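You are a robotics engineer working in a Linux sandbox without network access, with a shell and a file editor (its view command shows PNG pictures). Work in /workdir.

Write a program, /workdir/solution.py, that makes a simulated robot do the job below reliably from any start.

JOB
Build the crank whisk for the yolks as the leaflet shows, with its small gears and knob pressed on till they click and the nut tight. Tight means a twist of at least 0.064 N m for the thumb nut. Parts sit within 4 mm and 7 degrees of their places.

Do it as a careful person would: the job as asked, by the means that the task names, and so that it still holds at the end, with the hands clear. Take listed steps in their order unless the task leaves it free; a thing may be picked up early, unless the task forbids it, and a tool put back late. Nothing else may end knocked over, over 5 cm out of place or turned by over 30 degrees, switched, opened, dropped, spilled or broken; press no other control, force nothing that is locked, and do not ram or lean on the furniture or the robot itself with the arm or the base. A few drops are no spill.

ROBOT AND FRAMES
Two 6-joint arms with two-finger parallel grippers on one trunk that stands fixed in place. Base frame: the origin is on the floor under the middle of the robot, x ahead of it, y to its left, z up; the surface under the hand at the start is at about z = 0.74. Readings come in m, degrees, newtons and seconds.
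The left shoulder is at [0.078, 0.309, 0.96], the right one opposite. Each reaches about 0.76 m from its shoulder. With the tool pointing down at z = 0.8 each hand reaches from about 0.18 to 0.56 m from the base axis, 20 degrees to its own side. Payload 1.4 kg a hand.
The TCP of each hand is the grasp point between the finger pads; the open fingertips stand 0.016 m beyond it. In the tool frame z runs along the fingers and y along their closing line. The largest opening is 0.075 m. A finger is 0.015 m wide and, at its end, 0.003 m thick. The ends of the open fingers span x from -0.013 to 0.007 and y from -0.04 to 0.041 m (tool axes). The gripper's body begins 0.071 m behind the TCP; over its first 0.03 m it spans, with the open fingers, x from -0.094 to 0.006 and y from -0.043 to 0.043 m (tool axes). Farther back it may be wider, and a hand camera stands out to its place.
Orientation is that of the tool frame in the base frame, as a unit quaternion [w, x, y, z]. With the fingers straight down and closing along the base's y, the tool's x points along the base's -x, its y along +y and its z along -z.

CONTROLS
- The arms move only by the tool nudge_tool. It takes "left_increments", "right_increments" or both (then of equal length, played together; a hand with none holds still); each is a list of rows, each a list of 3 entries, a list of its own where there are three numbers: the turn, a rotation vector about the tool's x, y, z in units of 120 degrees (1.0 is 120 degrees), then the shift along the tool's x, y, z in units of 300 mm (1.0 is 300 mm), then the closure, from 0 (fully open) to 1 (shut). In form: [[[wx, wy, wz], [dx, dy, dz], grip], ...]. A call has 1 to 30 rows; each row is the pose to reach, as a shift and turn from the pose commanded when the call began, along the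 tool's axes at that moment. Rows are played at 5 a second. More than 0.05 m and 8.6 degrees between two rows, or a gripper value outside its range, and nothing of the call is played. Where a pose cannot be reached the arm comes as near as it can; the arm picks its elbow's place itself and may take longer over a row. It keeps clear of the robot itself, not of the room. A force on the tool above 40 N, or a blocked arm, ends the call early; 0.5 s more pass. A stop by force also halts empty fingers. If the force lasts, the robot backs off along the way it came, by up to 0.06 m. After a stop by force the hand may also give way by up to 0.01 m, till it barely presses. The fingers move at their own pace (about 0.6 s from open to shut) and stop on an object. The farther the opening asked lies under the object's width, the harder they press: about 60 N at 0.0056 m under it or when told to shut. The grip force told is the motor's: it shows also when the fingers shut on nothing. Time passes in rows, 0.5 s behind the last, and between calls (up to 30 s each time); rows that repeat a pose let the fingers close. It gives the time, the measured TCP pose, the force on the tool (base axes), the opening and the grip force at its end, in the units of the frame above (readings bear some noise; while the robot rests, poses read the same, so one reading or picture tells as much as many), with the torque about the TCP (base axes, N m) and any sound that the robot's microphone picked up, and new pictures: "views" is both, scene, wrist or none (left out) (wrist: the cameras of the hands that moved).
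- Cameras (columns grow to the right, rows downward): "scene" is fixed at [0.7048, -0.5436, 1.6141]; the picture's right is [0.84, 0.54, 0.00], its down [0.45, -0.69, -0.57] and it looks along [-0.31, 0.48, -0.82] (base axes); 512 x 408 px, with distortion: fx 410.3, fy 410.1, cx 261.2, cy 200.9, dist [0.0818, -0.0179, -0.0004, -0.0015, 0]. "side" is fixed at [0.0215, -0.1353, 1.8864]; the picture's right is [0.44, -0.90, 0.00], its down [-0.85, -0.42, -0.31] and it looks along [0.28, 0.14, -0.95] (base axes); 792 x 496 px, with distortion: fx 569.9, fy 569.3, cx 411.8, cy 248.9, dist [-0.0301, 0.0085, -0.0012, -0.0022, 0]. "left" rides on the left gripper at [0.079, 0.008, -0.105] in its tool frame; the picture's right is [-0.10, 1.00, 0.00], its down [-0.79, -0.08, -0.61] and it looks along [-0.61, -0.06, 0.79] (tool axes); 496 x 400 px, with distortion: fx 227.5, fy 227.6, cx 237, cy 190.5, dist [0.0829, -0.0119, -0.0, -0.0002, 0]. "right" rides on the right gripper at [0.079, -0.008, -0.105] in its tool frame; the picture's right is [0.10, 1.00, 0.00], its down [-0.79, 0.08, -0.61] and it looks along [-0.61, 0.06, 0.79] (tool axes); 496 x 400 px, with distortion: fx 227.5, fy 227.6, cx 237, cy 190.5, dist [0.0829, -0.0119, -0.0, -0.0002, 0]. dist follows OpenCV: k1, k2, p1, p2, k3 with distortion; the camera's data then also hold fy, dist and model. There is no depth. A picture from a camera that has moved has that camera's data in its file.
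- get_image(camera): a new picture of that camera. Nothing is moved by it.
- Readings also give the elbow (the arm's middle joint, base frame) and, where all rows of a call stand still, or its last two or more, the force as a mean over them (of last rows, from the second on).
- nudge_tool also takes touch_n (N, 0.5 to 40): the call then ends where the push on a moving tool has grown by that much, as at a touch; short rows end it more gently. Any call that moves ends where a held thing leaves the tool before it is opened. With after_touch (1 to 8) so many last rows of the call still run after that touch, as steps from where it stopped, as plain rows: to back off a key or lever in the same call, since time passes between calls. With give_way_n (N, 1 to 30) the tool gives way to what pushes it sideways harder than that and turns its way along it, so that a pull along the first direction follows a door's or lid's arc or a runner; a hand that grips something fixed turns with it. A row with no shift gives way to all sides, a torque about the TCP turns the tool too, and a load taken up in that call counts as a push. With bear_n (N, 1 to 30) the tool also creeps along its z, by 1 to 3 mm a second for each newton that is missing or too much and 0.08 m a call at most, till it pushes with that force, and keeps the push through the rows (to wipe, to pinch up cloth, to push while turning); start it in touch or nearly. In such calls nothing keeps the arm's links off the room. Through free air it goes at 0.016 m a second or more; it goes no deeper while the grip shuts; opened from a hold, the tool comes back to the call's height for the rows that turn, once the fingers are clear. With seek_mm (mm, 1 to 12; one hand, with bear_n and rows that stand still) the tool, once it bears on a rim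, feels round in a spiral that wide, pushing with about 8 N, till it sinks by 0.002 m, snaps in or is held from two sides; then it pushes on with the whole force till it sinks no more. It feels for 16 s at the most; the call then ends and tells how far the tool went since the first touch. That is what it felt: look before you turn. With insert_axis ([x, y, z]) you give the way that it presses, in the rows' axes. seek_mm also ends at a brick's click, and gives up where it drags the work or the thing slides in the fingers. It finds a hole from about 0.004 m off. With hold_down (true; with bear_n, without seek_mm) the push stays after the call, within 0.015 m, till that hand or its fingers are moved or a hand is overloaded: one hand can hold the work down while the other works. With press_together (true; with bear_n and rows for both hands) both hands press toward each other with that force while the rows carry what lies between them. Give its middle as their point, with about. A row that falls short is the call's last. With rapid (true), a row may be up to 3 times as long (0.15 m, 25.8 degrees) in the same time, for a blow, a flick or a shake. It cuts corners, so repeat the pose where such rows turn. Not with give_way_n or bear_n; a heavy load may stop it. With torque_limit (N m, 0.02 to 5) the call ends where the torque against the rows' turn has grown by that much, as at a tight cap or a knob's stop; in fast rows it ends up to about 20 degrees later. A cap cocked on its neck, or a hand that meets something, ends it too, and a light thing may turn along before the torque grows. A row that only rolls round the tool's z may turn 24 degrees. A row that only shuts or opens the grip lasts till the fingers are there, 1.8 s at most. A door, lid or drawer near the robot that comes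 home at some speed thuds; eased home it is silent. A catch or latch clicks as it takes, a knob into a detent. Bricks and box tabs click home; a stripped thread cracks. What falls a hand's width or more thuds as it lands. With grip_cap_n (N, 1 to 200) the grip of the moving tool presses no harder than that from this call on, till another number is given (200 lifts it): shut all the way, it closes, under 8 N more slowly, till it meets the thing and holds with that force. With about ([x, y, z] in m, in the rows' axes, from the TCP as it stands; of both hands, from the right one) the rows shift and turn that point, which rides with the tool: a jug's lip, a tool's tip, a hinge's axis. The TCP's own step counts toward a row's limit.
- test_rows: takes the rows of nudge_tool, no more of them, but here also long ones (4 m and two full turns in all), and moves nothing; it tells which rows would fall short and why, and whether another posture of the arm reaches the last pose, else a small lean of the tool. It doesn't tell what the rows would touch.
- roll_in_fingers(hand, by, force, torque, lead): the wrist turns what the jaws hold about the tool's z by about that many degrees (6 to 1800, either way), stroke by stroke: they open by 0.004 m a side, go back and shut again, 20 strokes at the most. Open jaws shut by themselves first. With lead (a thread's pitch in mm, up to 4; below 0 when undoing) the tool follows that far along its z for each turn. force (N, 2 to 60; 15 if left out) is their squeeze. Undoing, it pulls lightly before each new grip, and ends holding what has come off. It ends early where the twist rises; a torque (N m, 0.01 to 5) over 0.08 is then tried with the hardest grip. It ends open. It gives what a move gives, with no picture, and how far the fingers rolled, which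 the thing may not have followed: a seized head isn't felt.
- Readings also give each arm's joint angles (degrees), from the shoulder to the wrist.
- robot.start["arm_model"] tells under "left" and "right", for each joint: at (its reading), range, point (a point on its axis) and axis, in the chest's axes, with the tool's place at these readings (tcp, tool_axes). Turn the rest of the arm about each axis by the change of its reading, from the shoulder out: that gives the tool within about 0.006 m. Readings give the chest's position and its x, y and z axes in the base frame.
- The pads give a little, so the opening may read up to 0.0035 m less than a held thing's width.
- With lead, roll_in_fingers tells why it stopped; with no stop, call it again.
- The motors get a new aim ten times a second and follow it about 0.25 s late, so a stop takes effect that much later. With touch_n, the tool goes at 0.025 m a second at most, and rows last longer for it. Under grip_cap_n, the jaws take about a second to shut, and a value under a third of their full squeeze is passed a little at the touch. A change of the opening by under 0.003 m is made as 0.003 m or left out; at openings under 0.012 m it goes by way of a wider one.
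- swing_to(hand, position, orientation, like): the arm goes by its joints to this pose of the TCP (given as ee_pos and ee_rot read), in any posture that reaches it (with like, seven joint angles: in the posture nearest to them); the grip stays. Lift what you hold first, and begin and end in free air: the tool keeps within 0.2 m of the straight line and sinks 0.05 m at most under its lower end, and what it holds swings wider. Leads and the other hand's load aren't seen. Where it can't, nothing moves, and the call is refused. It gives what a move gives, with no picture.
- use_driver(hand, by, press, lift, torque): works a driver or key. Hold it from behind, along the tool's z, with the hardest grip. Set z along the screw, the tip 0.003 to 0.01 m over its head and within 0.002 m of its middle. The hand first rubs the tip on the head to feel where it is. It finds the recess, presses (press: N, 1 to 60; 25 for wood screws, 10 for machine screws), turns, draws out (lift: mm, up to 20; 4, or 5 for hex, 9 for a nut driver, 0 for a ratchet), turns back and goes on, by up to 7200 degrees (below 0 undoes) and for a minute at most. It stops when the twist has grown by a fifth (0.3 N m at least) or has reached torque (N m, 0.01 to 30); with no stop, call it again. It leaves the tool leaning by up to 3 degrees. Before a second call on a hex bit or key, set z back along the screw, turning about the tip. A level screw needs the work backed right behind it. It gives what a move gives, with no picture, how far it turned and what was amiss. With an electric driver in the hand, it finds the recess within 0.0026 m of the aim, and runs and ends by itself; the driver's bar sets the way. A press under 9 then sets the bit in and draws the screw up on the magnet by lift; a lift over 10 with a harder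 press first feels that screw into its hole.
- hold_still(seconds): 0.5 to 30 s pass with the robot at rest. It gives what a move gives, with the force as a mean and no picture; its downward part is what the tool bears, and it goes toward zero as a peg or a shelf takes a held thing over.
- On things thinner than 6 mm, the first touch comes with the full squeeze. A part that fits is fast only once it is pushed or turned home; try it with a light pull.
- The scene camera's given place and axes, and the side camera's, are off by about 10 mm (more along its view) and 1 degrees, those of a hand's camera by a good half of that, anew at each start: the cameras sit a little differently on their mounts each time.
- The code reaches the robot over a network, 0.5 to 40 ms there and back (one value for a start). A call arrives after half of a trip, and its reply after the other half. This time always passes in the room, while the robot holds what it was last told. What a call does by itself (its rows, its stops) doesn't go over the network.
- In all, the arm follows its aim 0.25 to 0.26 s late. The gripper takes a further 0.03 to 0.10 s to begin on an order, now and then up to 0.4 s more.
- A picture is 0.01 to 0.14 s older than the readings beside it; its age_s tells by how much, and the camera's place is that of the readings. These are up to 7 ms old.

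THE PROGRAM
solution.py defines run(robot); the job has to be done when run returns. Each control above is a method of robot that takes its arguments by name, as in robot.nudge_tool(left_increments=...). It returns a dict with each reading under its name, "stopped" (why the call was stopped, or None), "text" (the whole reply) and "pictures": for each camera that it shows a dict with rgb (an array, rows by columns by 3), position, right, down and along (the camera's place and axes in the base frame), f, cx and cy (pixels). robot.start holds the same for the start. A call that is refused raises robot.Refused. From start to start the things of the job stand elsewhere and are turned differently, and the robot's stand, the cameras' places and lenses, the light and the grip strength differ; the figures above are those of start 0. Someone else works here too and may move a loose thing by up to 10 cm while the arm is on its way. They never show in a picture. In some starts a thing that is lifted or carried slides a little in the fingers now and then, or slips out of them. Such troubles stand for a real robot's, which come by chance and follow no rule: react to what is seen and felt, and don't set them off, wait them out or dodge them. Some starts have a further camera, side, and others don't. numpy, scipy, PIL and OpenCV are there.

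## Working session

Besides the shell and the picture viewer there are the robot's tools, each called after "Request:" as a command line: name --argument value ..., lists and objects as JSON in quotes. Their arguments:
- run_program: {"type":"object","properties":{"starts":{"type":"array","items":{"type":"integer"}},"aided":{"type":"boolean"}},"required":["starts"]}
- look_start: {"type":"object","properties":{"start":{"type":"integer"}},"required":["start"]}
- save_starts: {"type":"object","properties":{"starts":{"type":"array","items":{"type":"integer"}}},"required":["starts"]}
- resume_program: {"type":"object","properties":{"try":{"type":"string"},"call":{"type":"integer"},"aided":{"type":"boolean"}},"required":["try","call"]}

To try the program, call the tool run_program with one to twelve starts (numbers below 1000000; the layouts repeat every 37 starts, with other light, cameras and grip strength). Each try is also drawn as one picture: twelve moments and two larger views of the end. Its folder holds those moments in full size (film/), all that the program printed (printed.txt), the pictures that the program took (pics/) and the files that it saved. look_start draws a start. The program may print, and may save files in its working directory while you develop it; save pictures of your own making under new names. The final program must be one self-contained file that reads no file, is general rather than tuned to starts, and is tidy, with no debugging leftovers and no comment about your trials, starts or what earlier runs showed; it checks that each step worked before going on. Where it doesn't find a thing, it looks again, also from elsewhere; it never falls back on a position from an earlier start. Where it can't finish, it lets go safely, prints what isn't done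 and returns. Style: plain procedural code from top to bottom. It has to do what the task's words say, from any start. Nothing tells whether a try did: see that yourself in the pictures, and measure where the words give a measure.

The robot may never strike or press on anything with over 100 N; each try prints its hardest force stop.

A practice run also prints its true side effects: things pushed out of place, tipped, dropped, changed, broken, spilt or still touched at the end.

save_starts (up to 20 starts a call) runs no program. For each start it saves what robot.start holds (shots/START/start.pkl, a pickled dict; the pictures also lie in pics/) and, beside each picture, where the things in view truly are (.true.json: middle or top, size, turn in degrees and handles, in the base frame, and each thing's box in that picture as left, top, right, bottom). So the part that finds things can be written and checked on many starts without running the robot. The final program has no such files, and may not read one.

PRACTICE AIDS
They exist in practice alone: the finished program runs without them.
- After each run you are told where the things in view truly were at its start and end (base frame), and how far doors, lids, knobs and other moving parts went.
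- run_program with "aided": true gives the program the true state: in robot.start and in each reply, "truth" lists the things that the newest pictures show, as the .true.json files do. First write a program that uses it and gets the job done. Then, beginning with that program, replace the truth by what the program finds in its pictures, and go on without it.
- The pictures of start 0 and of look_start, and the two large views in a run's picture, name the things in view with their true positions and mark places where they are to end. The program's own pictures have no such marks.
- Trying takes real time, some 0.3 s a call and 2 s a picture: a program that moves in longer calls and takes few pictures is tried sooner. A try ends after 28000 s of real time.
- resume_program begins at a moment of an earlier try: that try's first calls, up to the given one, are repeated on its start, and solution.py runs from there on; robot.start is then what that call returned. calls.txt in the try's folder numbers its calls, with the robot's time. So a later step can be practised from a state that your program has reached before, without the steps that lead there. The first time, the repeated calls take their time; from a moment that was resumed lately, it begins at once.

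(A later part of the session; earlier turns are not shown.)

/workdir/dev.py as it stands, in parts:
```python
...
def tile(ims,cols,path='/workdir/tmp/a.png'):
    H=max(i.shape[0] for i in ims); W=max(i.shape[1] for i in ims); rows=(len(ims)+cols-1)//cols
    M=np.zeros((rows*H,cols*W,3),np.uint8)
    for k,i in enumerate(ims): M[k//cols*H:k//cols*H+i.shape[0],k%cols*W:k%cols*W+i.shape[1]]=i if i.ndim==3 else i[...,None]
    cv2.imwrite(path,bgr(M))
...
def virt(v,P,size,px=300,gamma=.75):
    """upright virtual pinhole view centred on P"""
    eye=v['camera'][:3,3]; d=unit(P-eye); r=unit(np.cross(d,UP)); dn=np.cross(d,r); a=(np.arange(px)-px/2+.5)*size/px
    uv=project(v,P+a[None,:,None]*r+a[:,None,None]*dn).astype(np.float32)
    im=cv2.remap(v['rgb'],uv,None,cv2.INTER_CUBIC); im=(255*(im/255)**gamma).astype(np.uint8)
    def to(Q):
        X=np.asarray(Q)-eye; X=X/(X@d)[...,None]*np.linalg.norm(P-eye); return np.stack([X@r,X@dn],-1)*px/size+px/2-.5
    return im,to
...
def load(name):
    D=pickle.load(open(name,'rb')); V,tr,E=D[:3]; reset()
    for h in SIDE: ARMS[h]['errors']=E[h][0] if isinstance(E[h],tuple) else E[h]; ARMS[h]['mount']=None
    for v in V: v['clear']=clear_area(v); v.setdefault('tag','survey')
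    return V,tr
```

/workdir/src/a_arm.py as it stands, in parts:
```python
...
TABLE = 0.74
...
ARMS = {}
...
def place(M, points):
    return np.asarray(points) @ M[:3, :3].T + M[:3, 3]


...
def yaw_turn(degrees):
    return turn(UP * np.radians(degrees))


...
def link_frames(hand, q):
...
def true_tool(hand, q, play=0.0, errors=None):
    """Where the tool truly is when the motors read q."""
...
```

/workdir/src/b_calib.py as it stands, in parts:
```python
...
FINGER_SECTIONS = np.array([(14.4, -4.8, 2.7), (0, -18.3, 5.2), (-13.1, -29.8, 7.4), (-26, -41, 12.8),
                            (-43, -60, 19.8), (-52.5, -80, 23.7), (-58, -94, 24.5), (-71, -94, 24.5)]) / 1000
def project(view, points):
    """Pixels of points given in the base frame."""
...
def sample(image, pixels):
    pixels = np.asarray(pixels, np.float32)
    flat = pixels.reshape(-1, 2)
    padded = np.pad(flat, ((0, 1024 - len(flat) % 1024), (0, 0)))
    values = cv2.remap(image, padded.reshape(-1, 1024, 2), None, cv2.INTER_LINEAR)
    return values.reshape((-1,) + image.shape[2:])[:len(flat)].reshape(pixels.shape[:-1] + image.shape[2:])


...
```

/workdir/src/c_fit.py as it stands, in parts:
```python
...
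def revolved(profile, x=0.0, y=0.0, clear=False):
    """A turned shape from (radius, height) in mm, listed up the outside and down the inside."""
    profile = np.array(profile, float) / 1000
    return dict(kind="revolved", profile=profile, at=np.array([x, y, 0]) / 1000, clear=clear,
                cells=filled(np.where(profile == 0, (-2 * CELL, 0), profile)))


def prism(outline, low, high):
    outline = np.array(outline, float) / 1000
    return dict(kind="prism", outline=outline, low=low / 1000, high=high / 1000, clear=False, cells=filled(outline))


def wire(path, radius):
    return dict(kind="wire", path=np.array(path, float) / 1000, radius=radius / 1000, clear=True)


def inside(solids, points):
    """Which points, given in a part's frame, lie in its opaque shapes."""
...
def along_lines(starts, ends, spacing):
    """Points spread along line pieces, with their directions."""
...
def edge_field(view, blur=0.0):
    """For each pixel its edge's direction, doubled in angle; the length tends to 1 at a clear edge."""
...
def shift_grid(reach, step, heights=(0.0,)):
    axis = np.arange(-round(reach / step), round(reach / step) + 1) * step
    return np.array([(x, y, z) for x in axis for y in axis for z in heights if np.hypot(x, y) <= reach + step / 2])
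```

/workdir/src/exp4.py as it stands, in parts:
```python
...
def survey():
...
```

View /workdir/tmp/a.png

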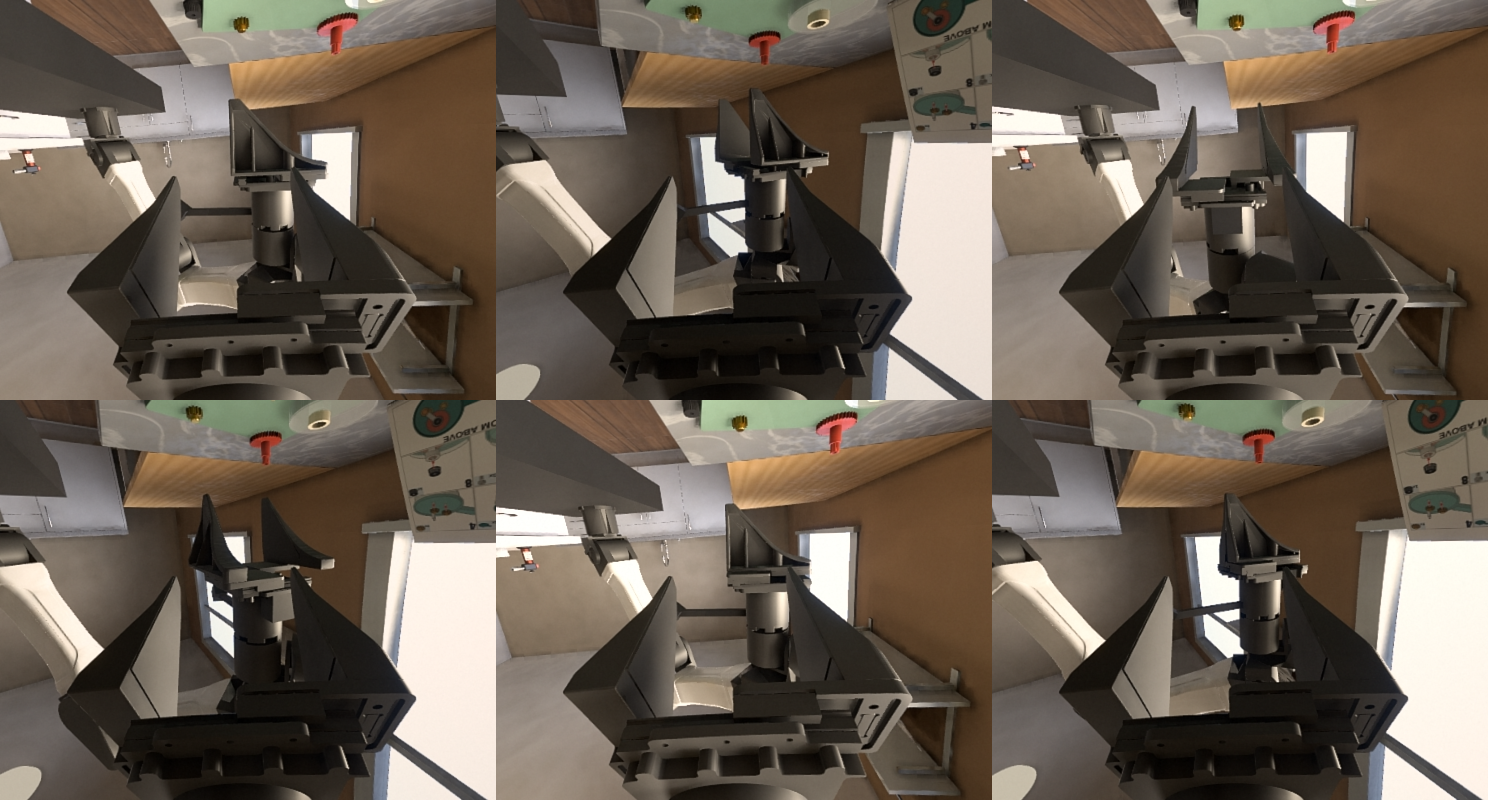

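```bash
cd /workdir && cat > src/d_parts.py <<'EOF'


def toothed(count, root, tip, root_width, tip_width):
    corners = ((root, -root_width), (tip, -tip_width), (tip, tip_width), (root, root_width))
    return [yaw_turn(360 * k / count)[:2, :2] @ corner for k in range(count) for corner in corners]


def block(x0, x1, y0, y1, low, high):
    return prism([(x0, y0), (x1, y0), (x1, y1), (x0, y1)], low, high)


def surface(solids, spacing=0.0025):
    """Points spread over shapes, to keep clear of."""
    points = []
    for solid in solids:
        if solid["kind"] == "wire":
            points.append(along_lines(solid["path"][:-1], solid["path"][1:], spacing)[0])
        elif solid["kind"] == "prism":
            flat = solid["outline"]
            grid = np.stack(np.meshgrid(*[np.arange(a, b, spacing) for a, b in zip(flat.min(0), flat.max(0))]), -1)
            grid = grid.reshape(-1, 2)
            grid = grid[inside([solid], np.c_[grid, np.full(len(grid), (solid["low"] + solid["high"]) / 2)])]
            rim = along_lines(flat, np.roll(flat, -1, 0), spacing)[0]
            levels = np.linspace(solid["low"], solid["high"], 2 + int((solid["high"] - solid["low"]) / spacing))
            points += [np.c_[grid, np.full(len(grid), z)] for z in levels[[0, -1]]]
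            points += [np.c_[rim, np.full(len(rim), z)] for z in levels]
        else:
            profile = solid["profile"]
            for r, z in np.r_[profile, along_lines(profile, np.roll(profile, -1, 0), spacing)[0]]:
                angle = np.arange(0, 1, 1 / np.ceil(1 + 6.3 * r / spacing)) * 2 * np.pi
                points.append(solid["at"] + np.c_[r * np.cos(angle), r * np.sin(angle), z + 0 * angle])
    return np.concatenate(points)


# Sizes are in mm, from the middle of each part's foot.
SOCKETS = [(21, -16), (-21, -16)]
POST = (0, 25)
CAGE = [(3, 19.7), (14.7, 22.4), (19.1, 32.1), (18.2, 46), (10.7, 56), (3, 65.3)]
SHAPES = {
    "bowl": [revolved([(0, 0), (61.5, 0), (62.3, 5.5), (0, 5.5)]),
             revolved([(58, 6), (69.6, 88), (67, 88), (55.3, 6)], clear=True)]
    + [revolved([(0, 5), (8.7, 5), (8.7, 25), (5.85, 25), (2.8, 22), (2.8, 7), (0, 7)], *at) for at in SOCKETS],
    "beater": [revolved([(0, 0), (1.1, 0), (2.66, 2.1), (2.66, 97.6), (0, 97.6)])]
    + [wire([yaw_turn(30 + 60 * k) @ (r, 0, z) for r, z in CAGE], 0.9) for k in range(6)],
    "lid": [revolved([(0, 8.9), (73.4, 8.9), (74.55, 20.8), (68.5, 20.8), (68.5, 15), (0, 15)]),
            revolved([(0, 14), (4.8, 14), (4.8, 69), (2.8, 69.5), (2.5, 79), (0, 79)], *POST),
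            block(-126.5, -73, -10.7, 10.7, 12, 24.5)]
    + [revolved([(0, 14.9), (3.4, 14.9), (3.4, 15.05), (0, 15.05)], *at) for at in SOCKETS],
    "small gear": [prism(toothed(12, 10.14, 13.41, 1.83, 0.96), 0, 10),
                   revolved([(0, 9.99), (7.5, 9.99), (7.5, 15), (6.4, 16), (0, 16)])],
    "drive gear": [prism(toothed(33, 32.1, 35.15, 2.0, 0.8), 0, 8.8),
                   revolved([(5.1, 8.79), (10.25, 8.79), (10.25, 36.5), (8, 36.5), (8, 52), (5.1, 52)])],
    "cover": [revolved([(0, 0), (67.5, 0), (67.5, 19.4), (0, 19.4)], clear=True),
              revolved([(11.6, 22), (17, 22), (17, 35), (11.6, 35)], *POST)],
    "crank": [revolved([(8.4, 0), (15, 0), (15, 15.8), (8.4, 15.8)]),
              prism([(12, -7.45)] + [(57.8 + 7.45 * np.sin(a), -7.45 * np.cos(a)) for a in np.linspace(0, np.pi, 7)]
                    + [(12, 7.45)], 0, 3.3),
              revolved([(0, 1), (3.83, 1), (3.83, 17.3), (1.9, 20), (0, 20)], 58.1, 0)],
    "nut": [revolved([(3.05, 0), (13.55, 0), (13.55, 3), (12.3, 3.5), (12.3, 14.9), (3.05, 14.9)])],
    "knob": [revolved([(6.1, 0), (9.4, 0), (9.55, 15.3), (12.3, 22), (12.36, 31.7), (11, 34.4), (6.7, 38.1), (0, 38.1),
                       (0, 16), (4.3, 16), (4.3, 2)])],
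}
SKINS = {kind: surface(solids) for kind, solids in SHAPES.items()}
EOF
cat > src/e_space.py <<'EOF'


def finger_balls():
    """Balls that fill a finger: x, outward from the pad, z and radius."""
    z, back, thick = FINGER_SECTIONS[::-1].T
    balls, at = [], 0.0144
    while at > -0.06:
        r = np.interp(at, z, thick) / 2
        first = np.interp(at, z, back) + min(r, 0.001)
        balls += [(x, r, at, r) for x in np.linspace(first, 0.0065 - r, 2 + int((0.0065 - r - first) / max(1.5 * r, 0.003)))]
        at -= max(1.3 * r, 0.003)
    return np.array(balls)


FINGER_BALLS = finger_balls()
HAND_BALLS = np.array([(x, y, -78, 16) for x in (-78, -55, -32, -9) for y in (-44, -22, 0, 22, 44)]
                      + [(-44, 0, z, 35) for z in (-105, -135, -166)]
                      + [(x, 0, -112, 10) for x in (0, 15, 30, 45, 60)] + [(80, 0, -108, 21)]) / 1000
# Balls along the links: the joint that carries each, its place in the upright arm, and its radius.
ARM_BALLS = [(1, (0.08, 0, z), 0.05) for z in (1.03, 1.1, 1.17, 1.224)] \
    + [(2, (x, 0, 1.284), 0.045) for x in (0.12, 0.17, 0.22, 0.27, 0.325)] + [(3, (0.325, 0, 1.24), 0.045)]


def hand_balls(gap):
    fingers = [FINGER_BALLS * (1, side, 1, 1) + (0, side * gap / 2, 0, 0) for side in (-1, 1)]
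    return np.concatenate(fingers + [HAND_BALLS])


def arm_balls(hand, q):
    """Centres of the links' balls for a stack of postures, and their radii."""
    links = link_frames(hand, q)
    centres = [links[j][..., :3, :3] @ at + links[j][..., :3, 3] for j, at, _ in ARM_BALLS]
    return np.stack(centres, -2), np.array([r for _, _, r in ARM_BALLS])
EOF
cat > t.py <<'EOF'
from dev import *
print({k:len(v) for k,v in SKINS.items()},len(FINGER_BALLS))
ims=[]
for f in ('tmp/cal11.pkl','tmp/cal28.pkl'):
  V,tr=load(f); G=[v for v in V if v['tag']=='gripper']
  for v in G[::3][:3]:
    q,p,gap=v['other']; T=true_tool('right',q,p); B=hand_balls(gap); C=place(T,B[:,:3]); a,r=arm_balls('right',q); C=np.r_[C,a]; r=np.r_[B[:,3],r]
    im,to=virt(v,place(T,[0,0,-.08]),.3,500,.6)
    d=np.linalg.norm(place(T,[0,0,-.08])-v['camera'][:3,3])
    for c,rr in zip(C,r):
        cv2.circle(im,tuple(to(c).astype(int)),int(rr*500/.3*d/np.linalg.norm(c-v['camera'][:3,3])),(255,0,255),1)
    ims.append(im)
tile(ims,3)
EOF
python3 t.py
```

```text
{'bowl': 16868, 'beater': 529, 'lid': 8769, 'small gear': 611, 'drive gear': 2649, 'cover': 7081, 'crank': 1187, 'nut': 611, 'knob': 816} 87
```

View /workdir/tmp/a.png

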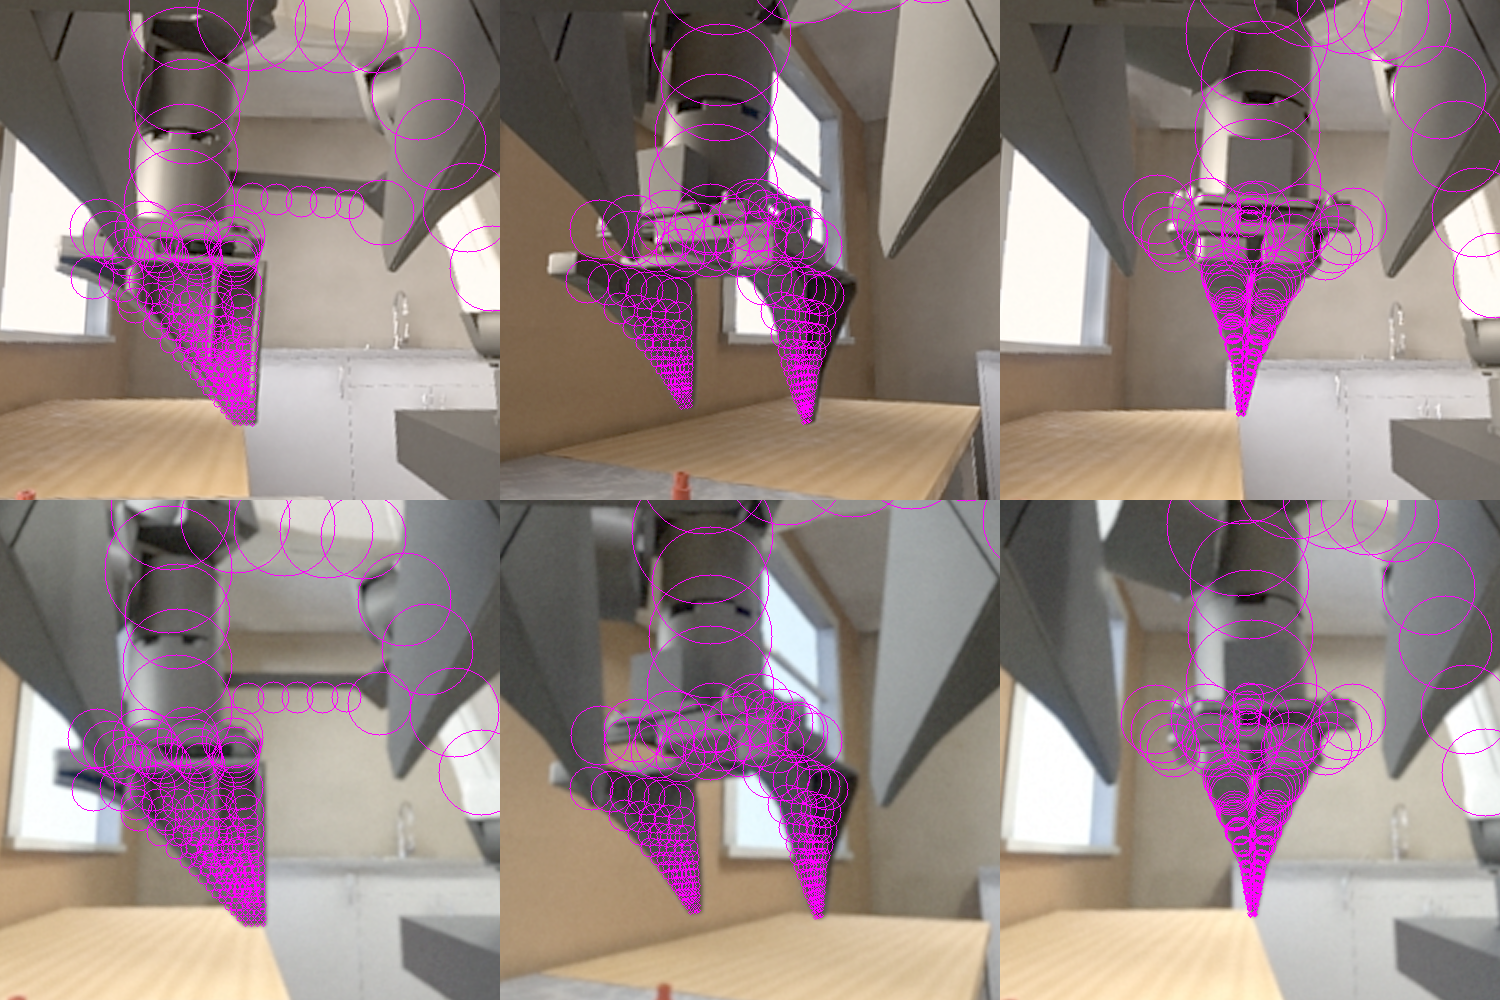

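```bash
cd /workdir && python3 - <<'EOF'
s=open('src/e_space.py').read()
s=s.replace('''                      + [(x, 0, -112, 10) for x in (0, 15, 30, 45, 60)] + [(80, 0, -108, 21)]) / 1000''','''                      + [(x, 0, -122, 10) for x in (0, 15, 30, 45, 60)]
                      + [(86 + 0.79 * a, y, 0.61 * a - 114, 14) for a in (-11, 0, 11) for y in (-17, 0, 17)]) / 1000''')
s=s.replace("    return np.array(balls)\n","    return np.array(balls + [(-0.088, y, -0.062, 0.008) for y in (0.006, 0.018)])\n")
open('src/e_space.py','w').write(s)
EOF
cat > t.py <<'EOF'
from dev import *
ims=[]
for s in (15,7):
    V,tr=load(f'runs/008_start{s}/survey.pkl')
    xs=np.arange(.95,.1,-.0015); ys=np.arange(.95,-.65,-.0015)
    G=np.stack(np.broadcast_arrays(xs[:,None],ys[None],TABLE+.004),-1); best=np.zeros(G.shape[:2]); im=np.zeros(G.shape); cnt=0
    for v in V:
        uv=project(v,G); d=G-v['camera'][:3,3]; w=(sample(v['clear'],uv)>.99)*(-d[...,2]/np.linalg.norm(d,axis=-1)**3)**2*(d@v['camera'][:3,2]>.05)
        im+=sample(v['rgb'],uv)*w[...,None]; best+=w
    im=(im/(best[...,None]+1e-9)).astype(np.uint8); ims.append(im)
tile(ims,1)
EOF
python3 t.py
```

```text
(no output)
```

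View /workdir/tmp/a.png

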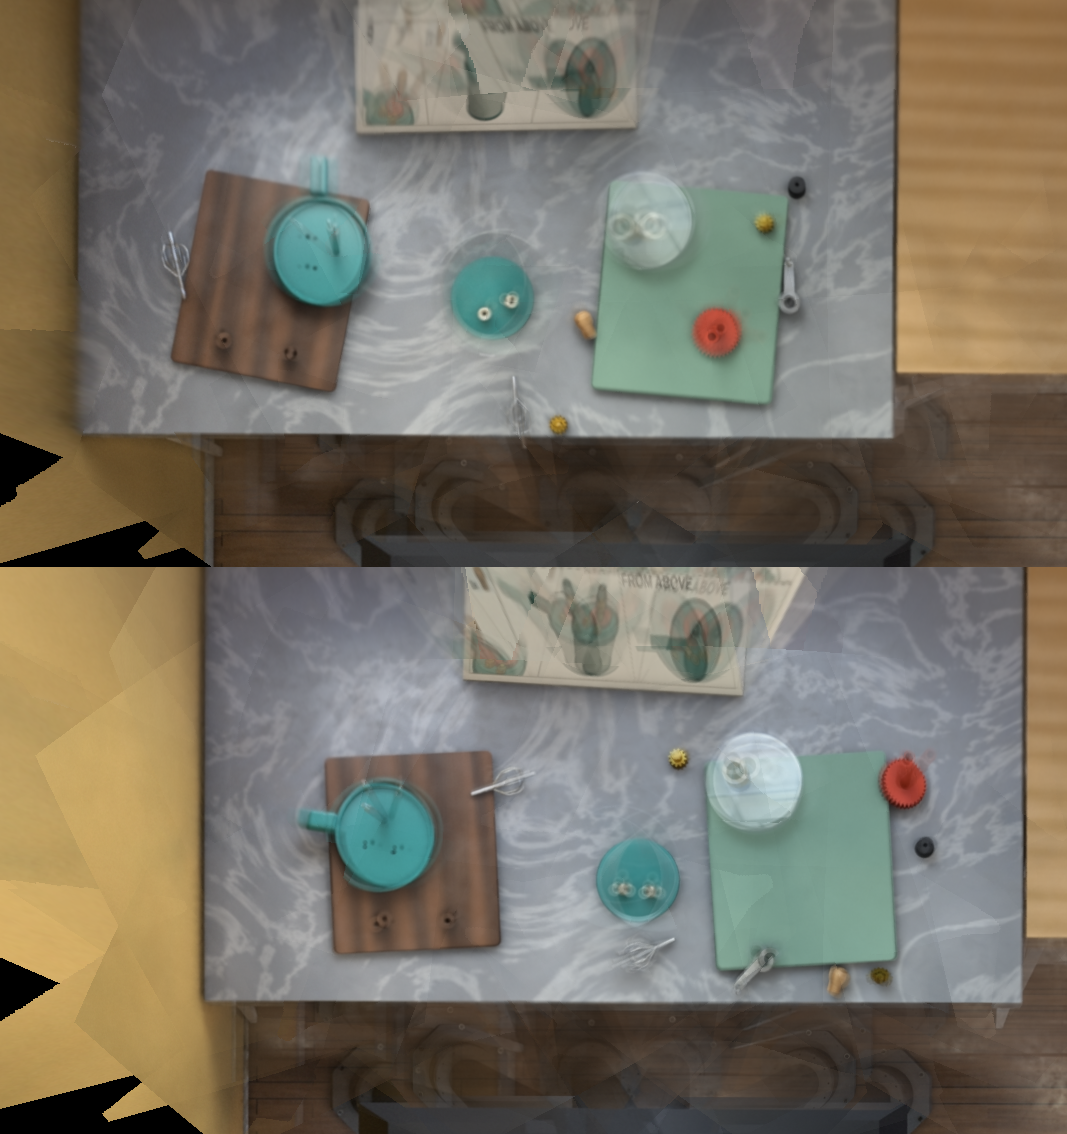

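```bash
cd /workdir && cat > src/f_find.py <<'EOF'


MAP_STEP = 0.002


def table_colour(view):
    """The bare table's colour in a picture, as logarithms."""
    if "white" not in view:
        grid = shift_grid(0.5, 0.01, [TABLE]) + view["camera"][:3, 3] * (1, 1, 0)
        pixels = project(view, grid)
        seen = (sample(view["clear"], pixels) > 0.99) & ((grid - view["camera"][:3, 3]) @ view["camera"][:3, 2] > 0.05)
        colour = np.log(sample(view["rgb"], pixels[seen]) + 8.0)
        tint = colour - colour.mean(-1, keepdims=True)
        bare = (np.abs(tint).max(-1) < 0.2) & (np.abs(tint[:, 1]) < 0.06) & (colour.mean(-1) > np.log(60))
        usual = ARMS[view["hand"]].get("white", np.log([140.0] * 3))
        view["white"] = ARMS[view["hand"]]["white"] = np.median(colour[bare], 0) if bare.sum() > 150 else usual
    return view["white"]


def shades(view, pixels):
    """Redness, blueness and lightness at pixels, all against the table's."""
    c = np.log(sample(view["rgb"], pixels) + 8.0) - table_colour(view)
    return np.stack([c[..., 0] - c[..., 1], c[..., 2] - c[..., 1], c.mean(-1)], -1)


def table_map(views, low, high, z=TABLE + 0.01):
    """Pictures blended on a level: the cells' places, their shades, and how rich they are in sharp edges."""
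    xs, ys = (np.arange(a, b, MAP_STEP) for a, b in zip(low, high))
    grid = np.stack(np.broadcast_arrays(xs[:, None], ys[None], z), -1)
    total, weights = np.zeros(grid.shape[:2] + (4,)), np.full(grid.shape[:2], 1e-6)
    for view in views:
        d = grid - view["camera"][:3, 3]
        length = np.linalg.norm(d, axis=-1)
        near = (length < 0.55) & (d @ view["camera"][:3, 2] > 0.5 * length)
        if near.any():
            pixels = project(view, grid[near])
            weight = (sample(view["clear"], pixels) > 0.99) * (d[near][:, 2] / length[near] ** 3) ** 2
            sharp = cv2.GaussianBlur(np.linalg.norm(edge_field(view), axis=-1) ** 3, (0, 0), 1)
            total[near] += np.c_[shades(view, pixels), sample(sharp, pixels)] * weight[:, None]
            weights[near] += weight
    total /= weights[..., None]
    return dict(grid=grid, shades=total[..., :3].astype(np.float32), sharp=total[..., 3].astype(np.float32),
                seen=weights > 1)
EOF
cat > t.py <<'EOF'
from dev import *
C={}; ims=[]
for f in sorted(glob.glob('runs/00[78]_*/survey.pkl')):
    V,tr=load(f); t0=time.time(); m=table_map(V,(.1,-.65),(.95,.95))
    for t in tr:
        r=max(min(t['size'][:2])/4,.004); d=np.linalg.norm(m['grid'][...,:2]-t['centre'][:2],axis=-1)
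        sm=cv2.GaussianBlur(m['shades'],(0,0),r/.002/1.5)
        if r<.01: 
            k=np.where(d<.02,np.linalg.norm(sm*(1,1,.5)-np.median(sm[(d>.025)&(d<.035)],0)*(1,1,.5),axis=-1),-1).argmax(); c=sm.reshape(-1,3)[k]
        else: c=np.median(m['shades'][d<r*1.5],0)
        C.setdefault(t['name'],[]).append(c)
    if len(ims)<6 and '008' in f: ims.append(np.clip(cv2.GaussianBlur(m['sharp'],(0,0),1)*700,0,255).astype(np.uint8)[::-1,::-1])
print(time.time()-t0)
for k,c in C.items(): print(k,np.median(c,0),np.std(c,0))
tile(ims,2)
EOF
python3 t.py
```

```text
1.8089072704315186
beating bowl [-0.57 -0.02 -0.28] [0.04 0.01 0.04]
wire beater [ 0.02 -0.03 -0.25] [0.06 0.05 0.17]
gear lid [-0.64 -0.01 -0.11] [0.1  0.01 0.08]
drive gear [ 0.85 -0.23 -0.48] [0.07 0.05 0.1 ]
gear cover [-0.09 -0.05  0.18] [0.02 0.02 0.13]
crank arm [-0.01 -0.01 -0.33] [0.06 0.05 0.27]
small gear [ 0.26 -1.02 -0.6 ] [0.03 0.07 0.18]
thumb nut [-0.01 -0.   -0.97] [0.02 0.02 0.11]
crank knob [ 0.25 -0.37 -0.2 ] [0.02 0.04 0.14]
beater board [ 0.21 -0.13 -0.36] [0.27 0.05 0.06]
gear board [-0.2  -0.12 -0.04] [0.01 0.01 0.06]
whisk leaflet [ 0.04 -0.1  -0.03] [0. 0. 0.]
```

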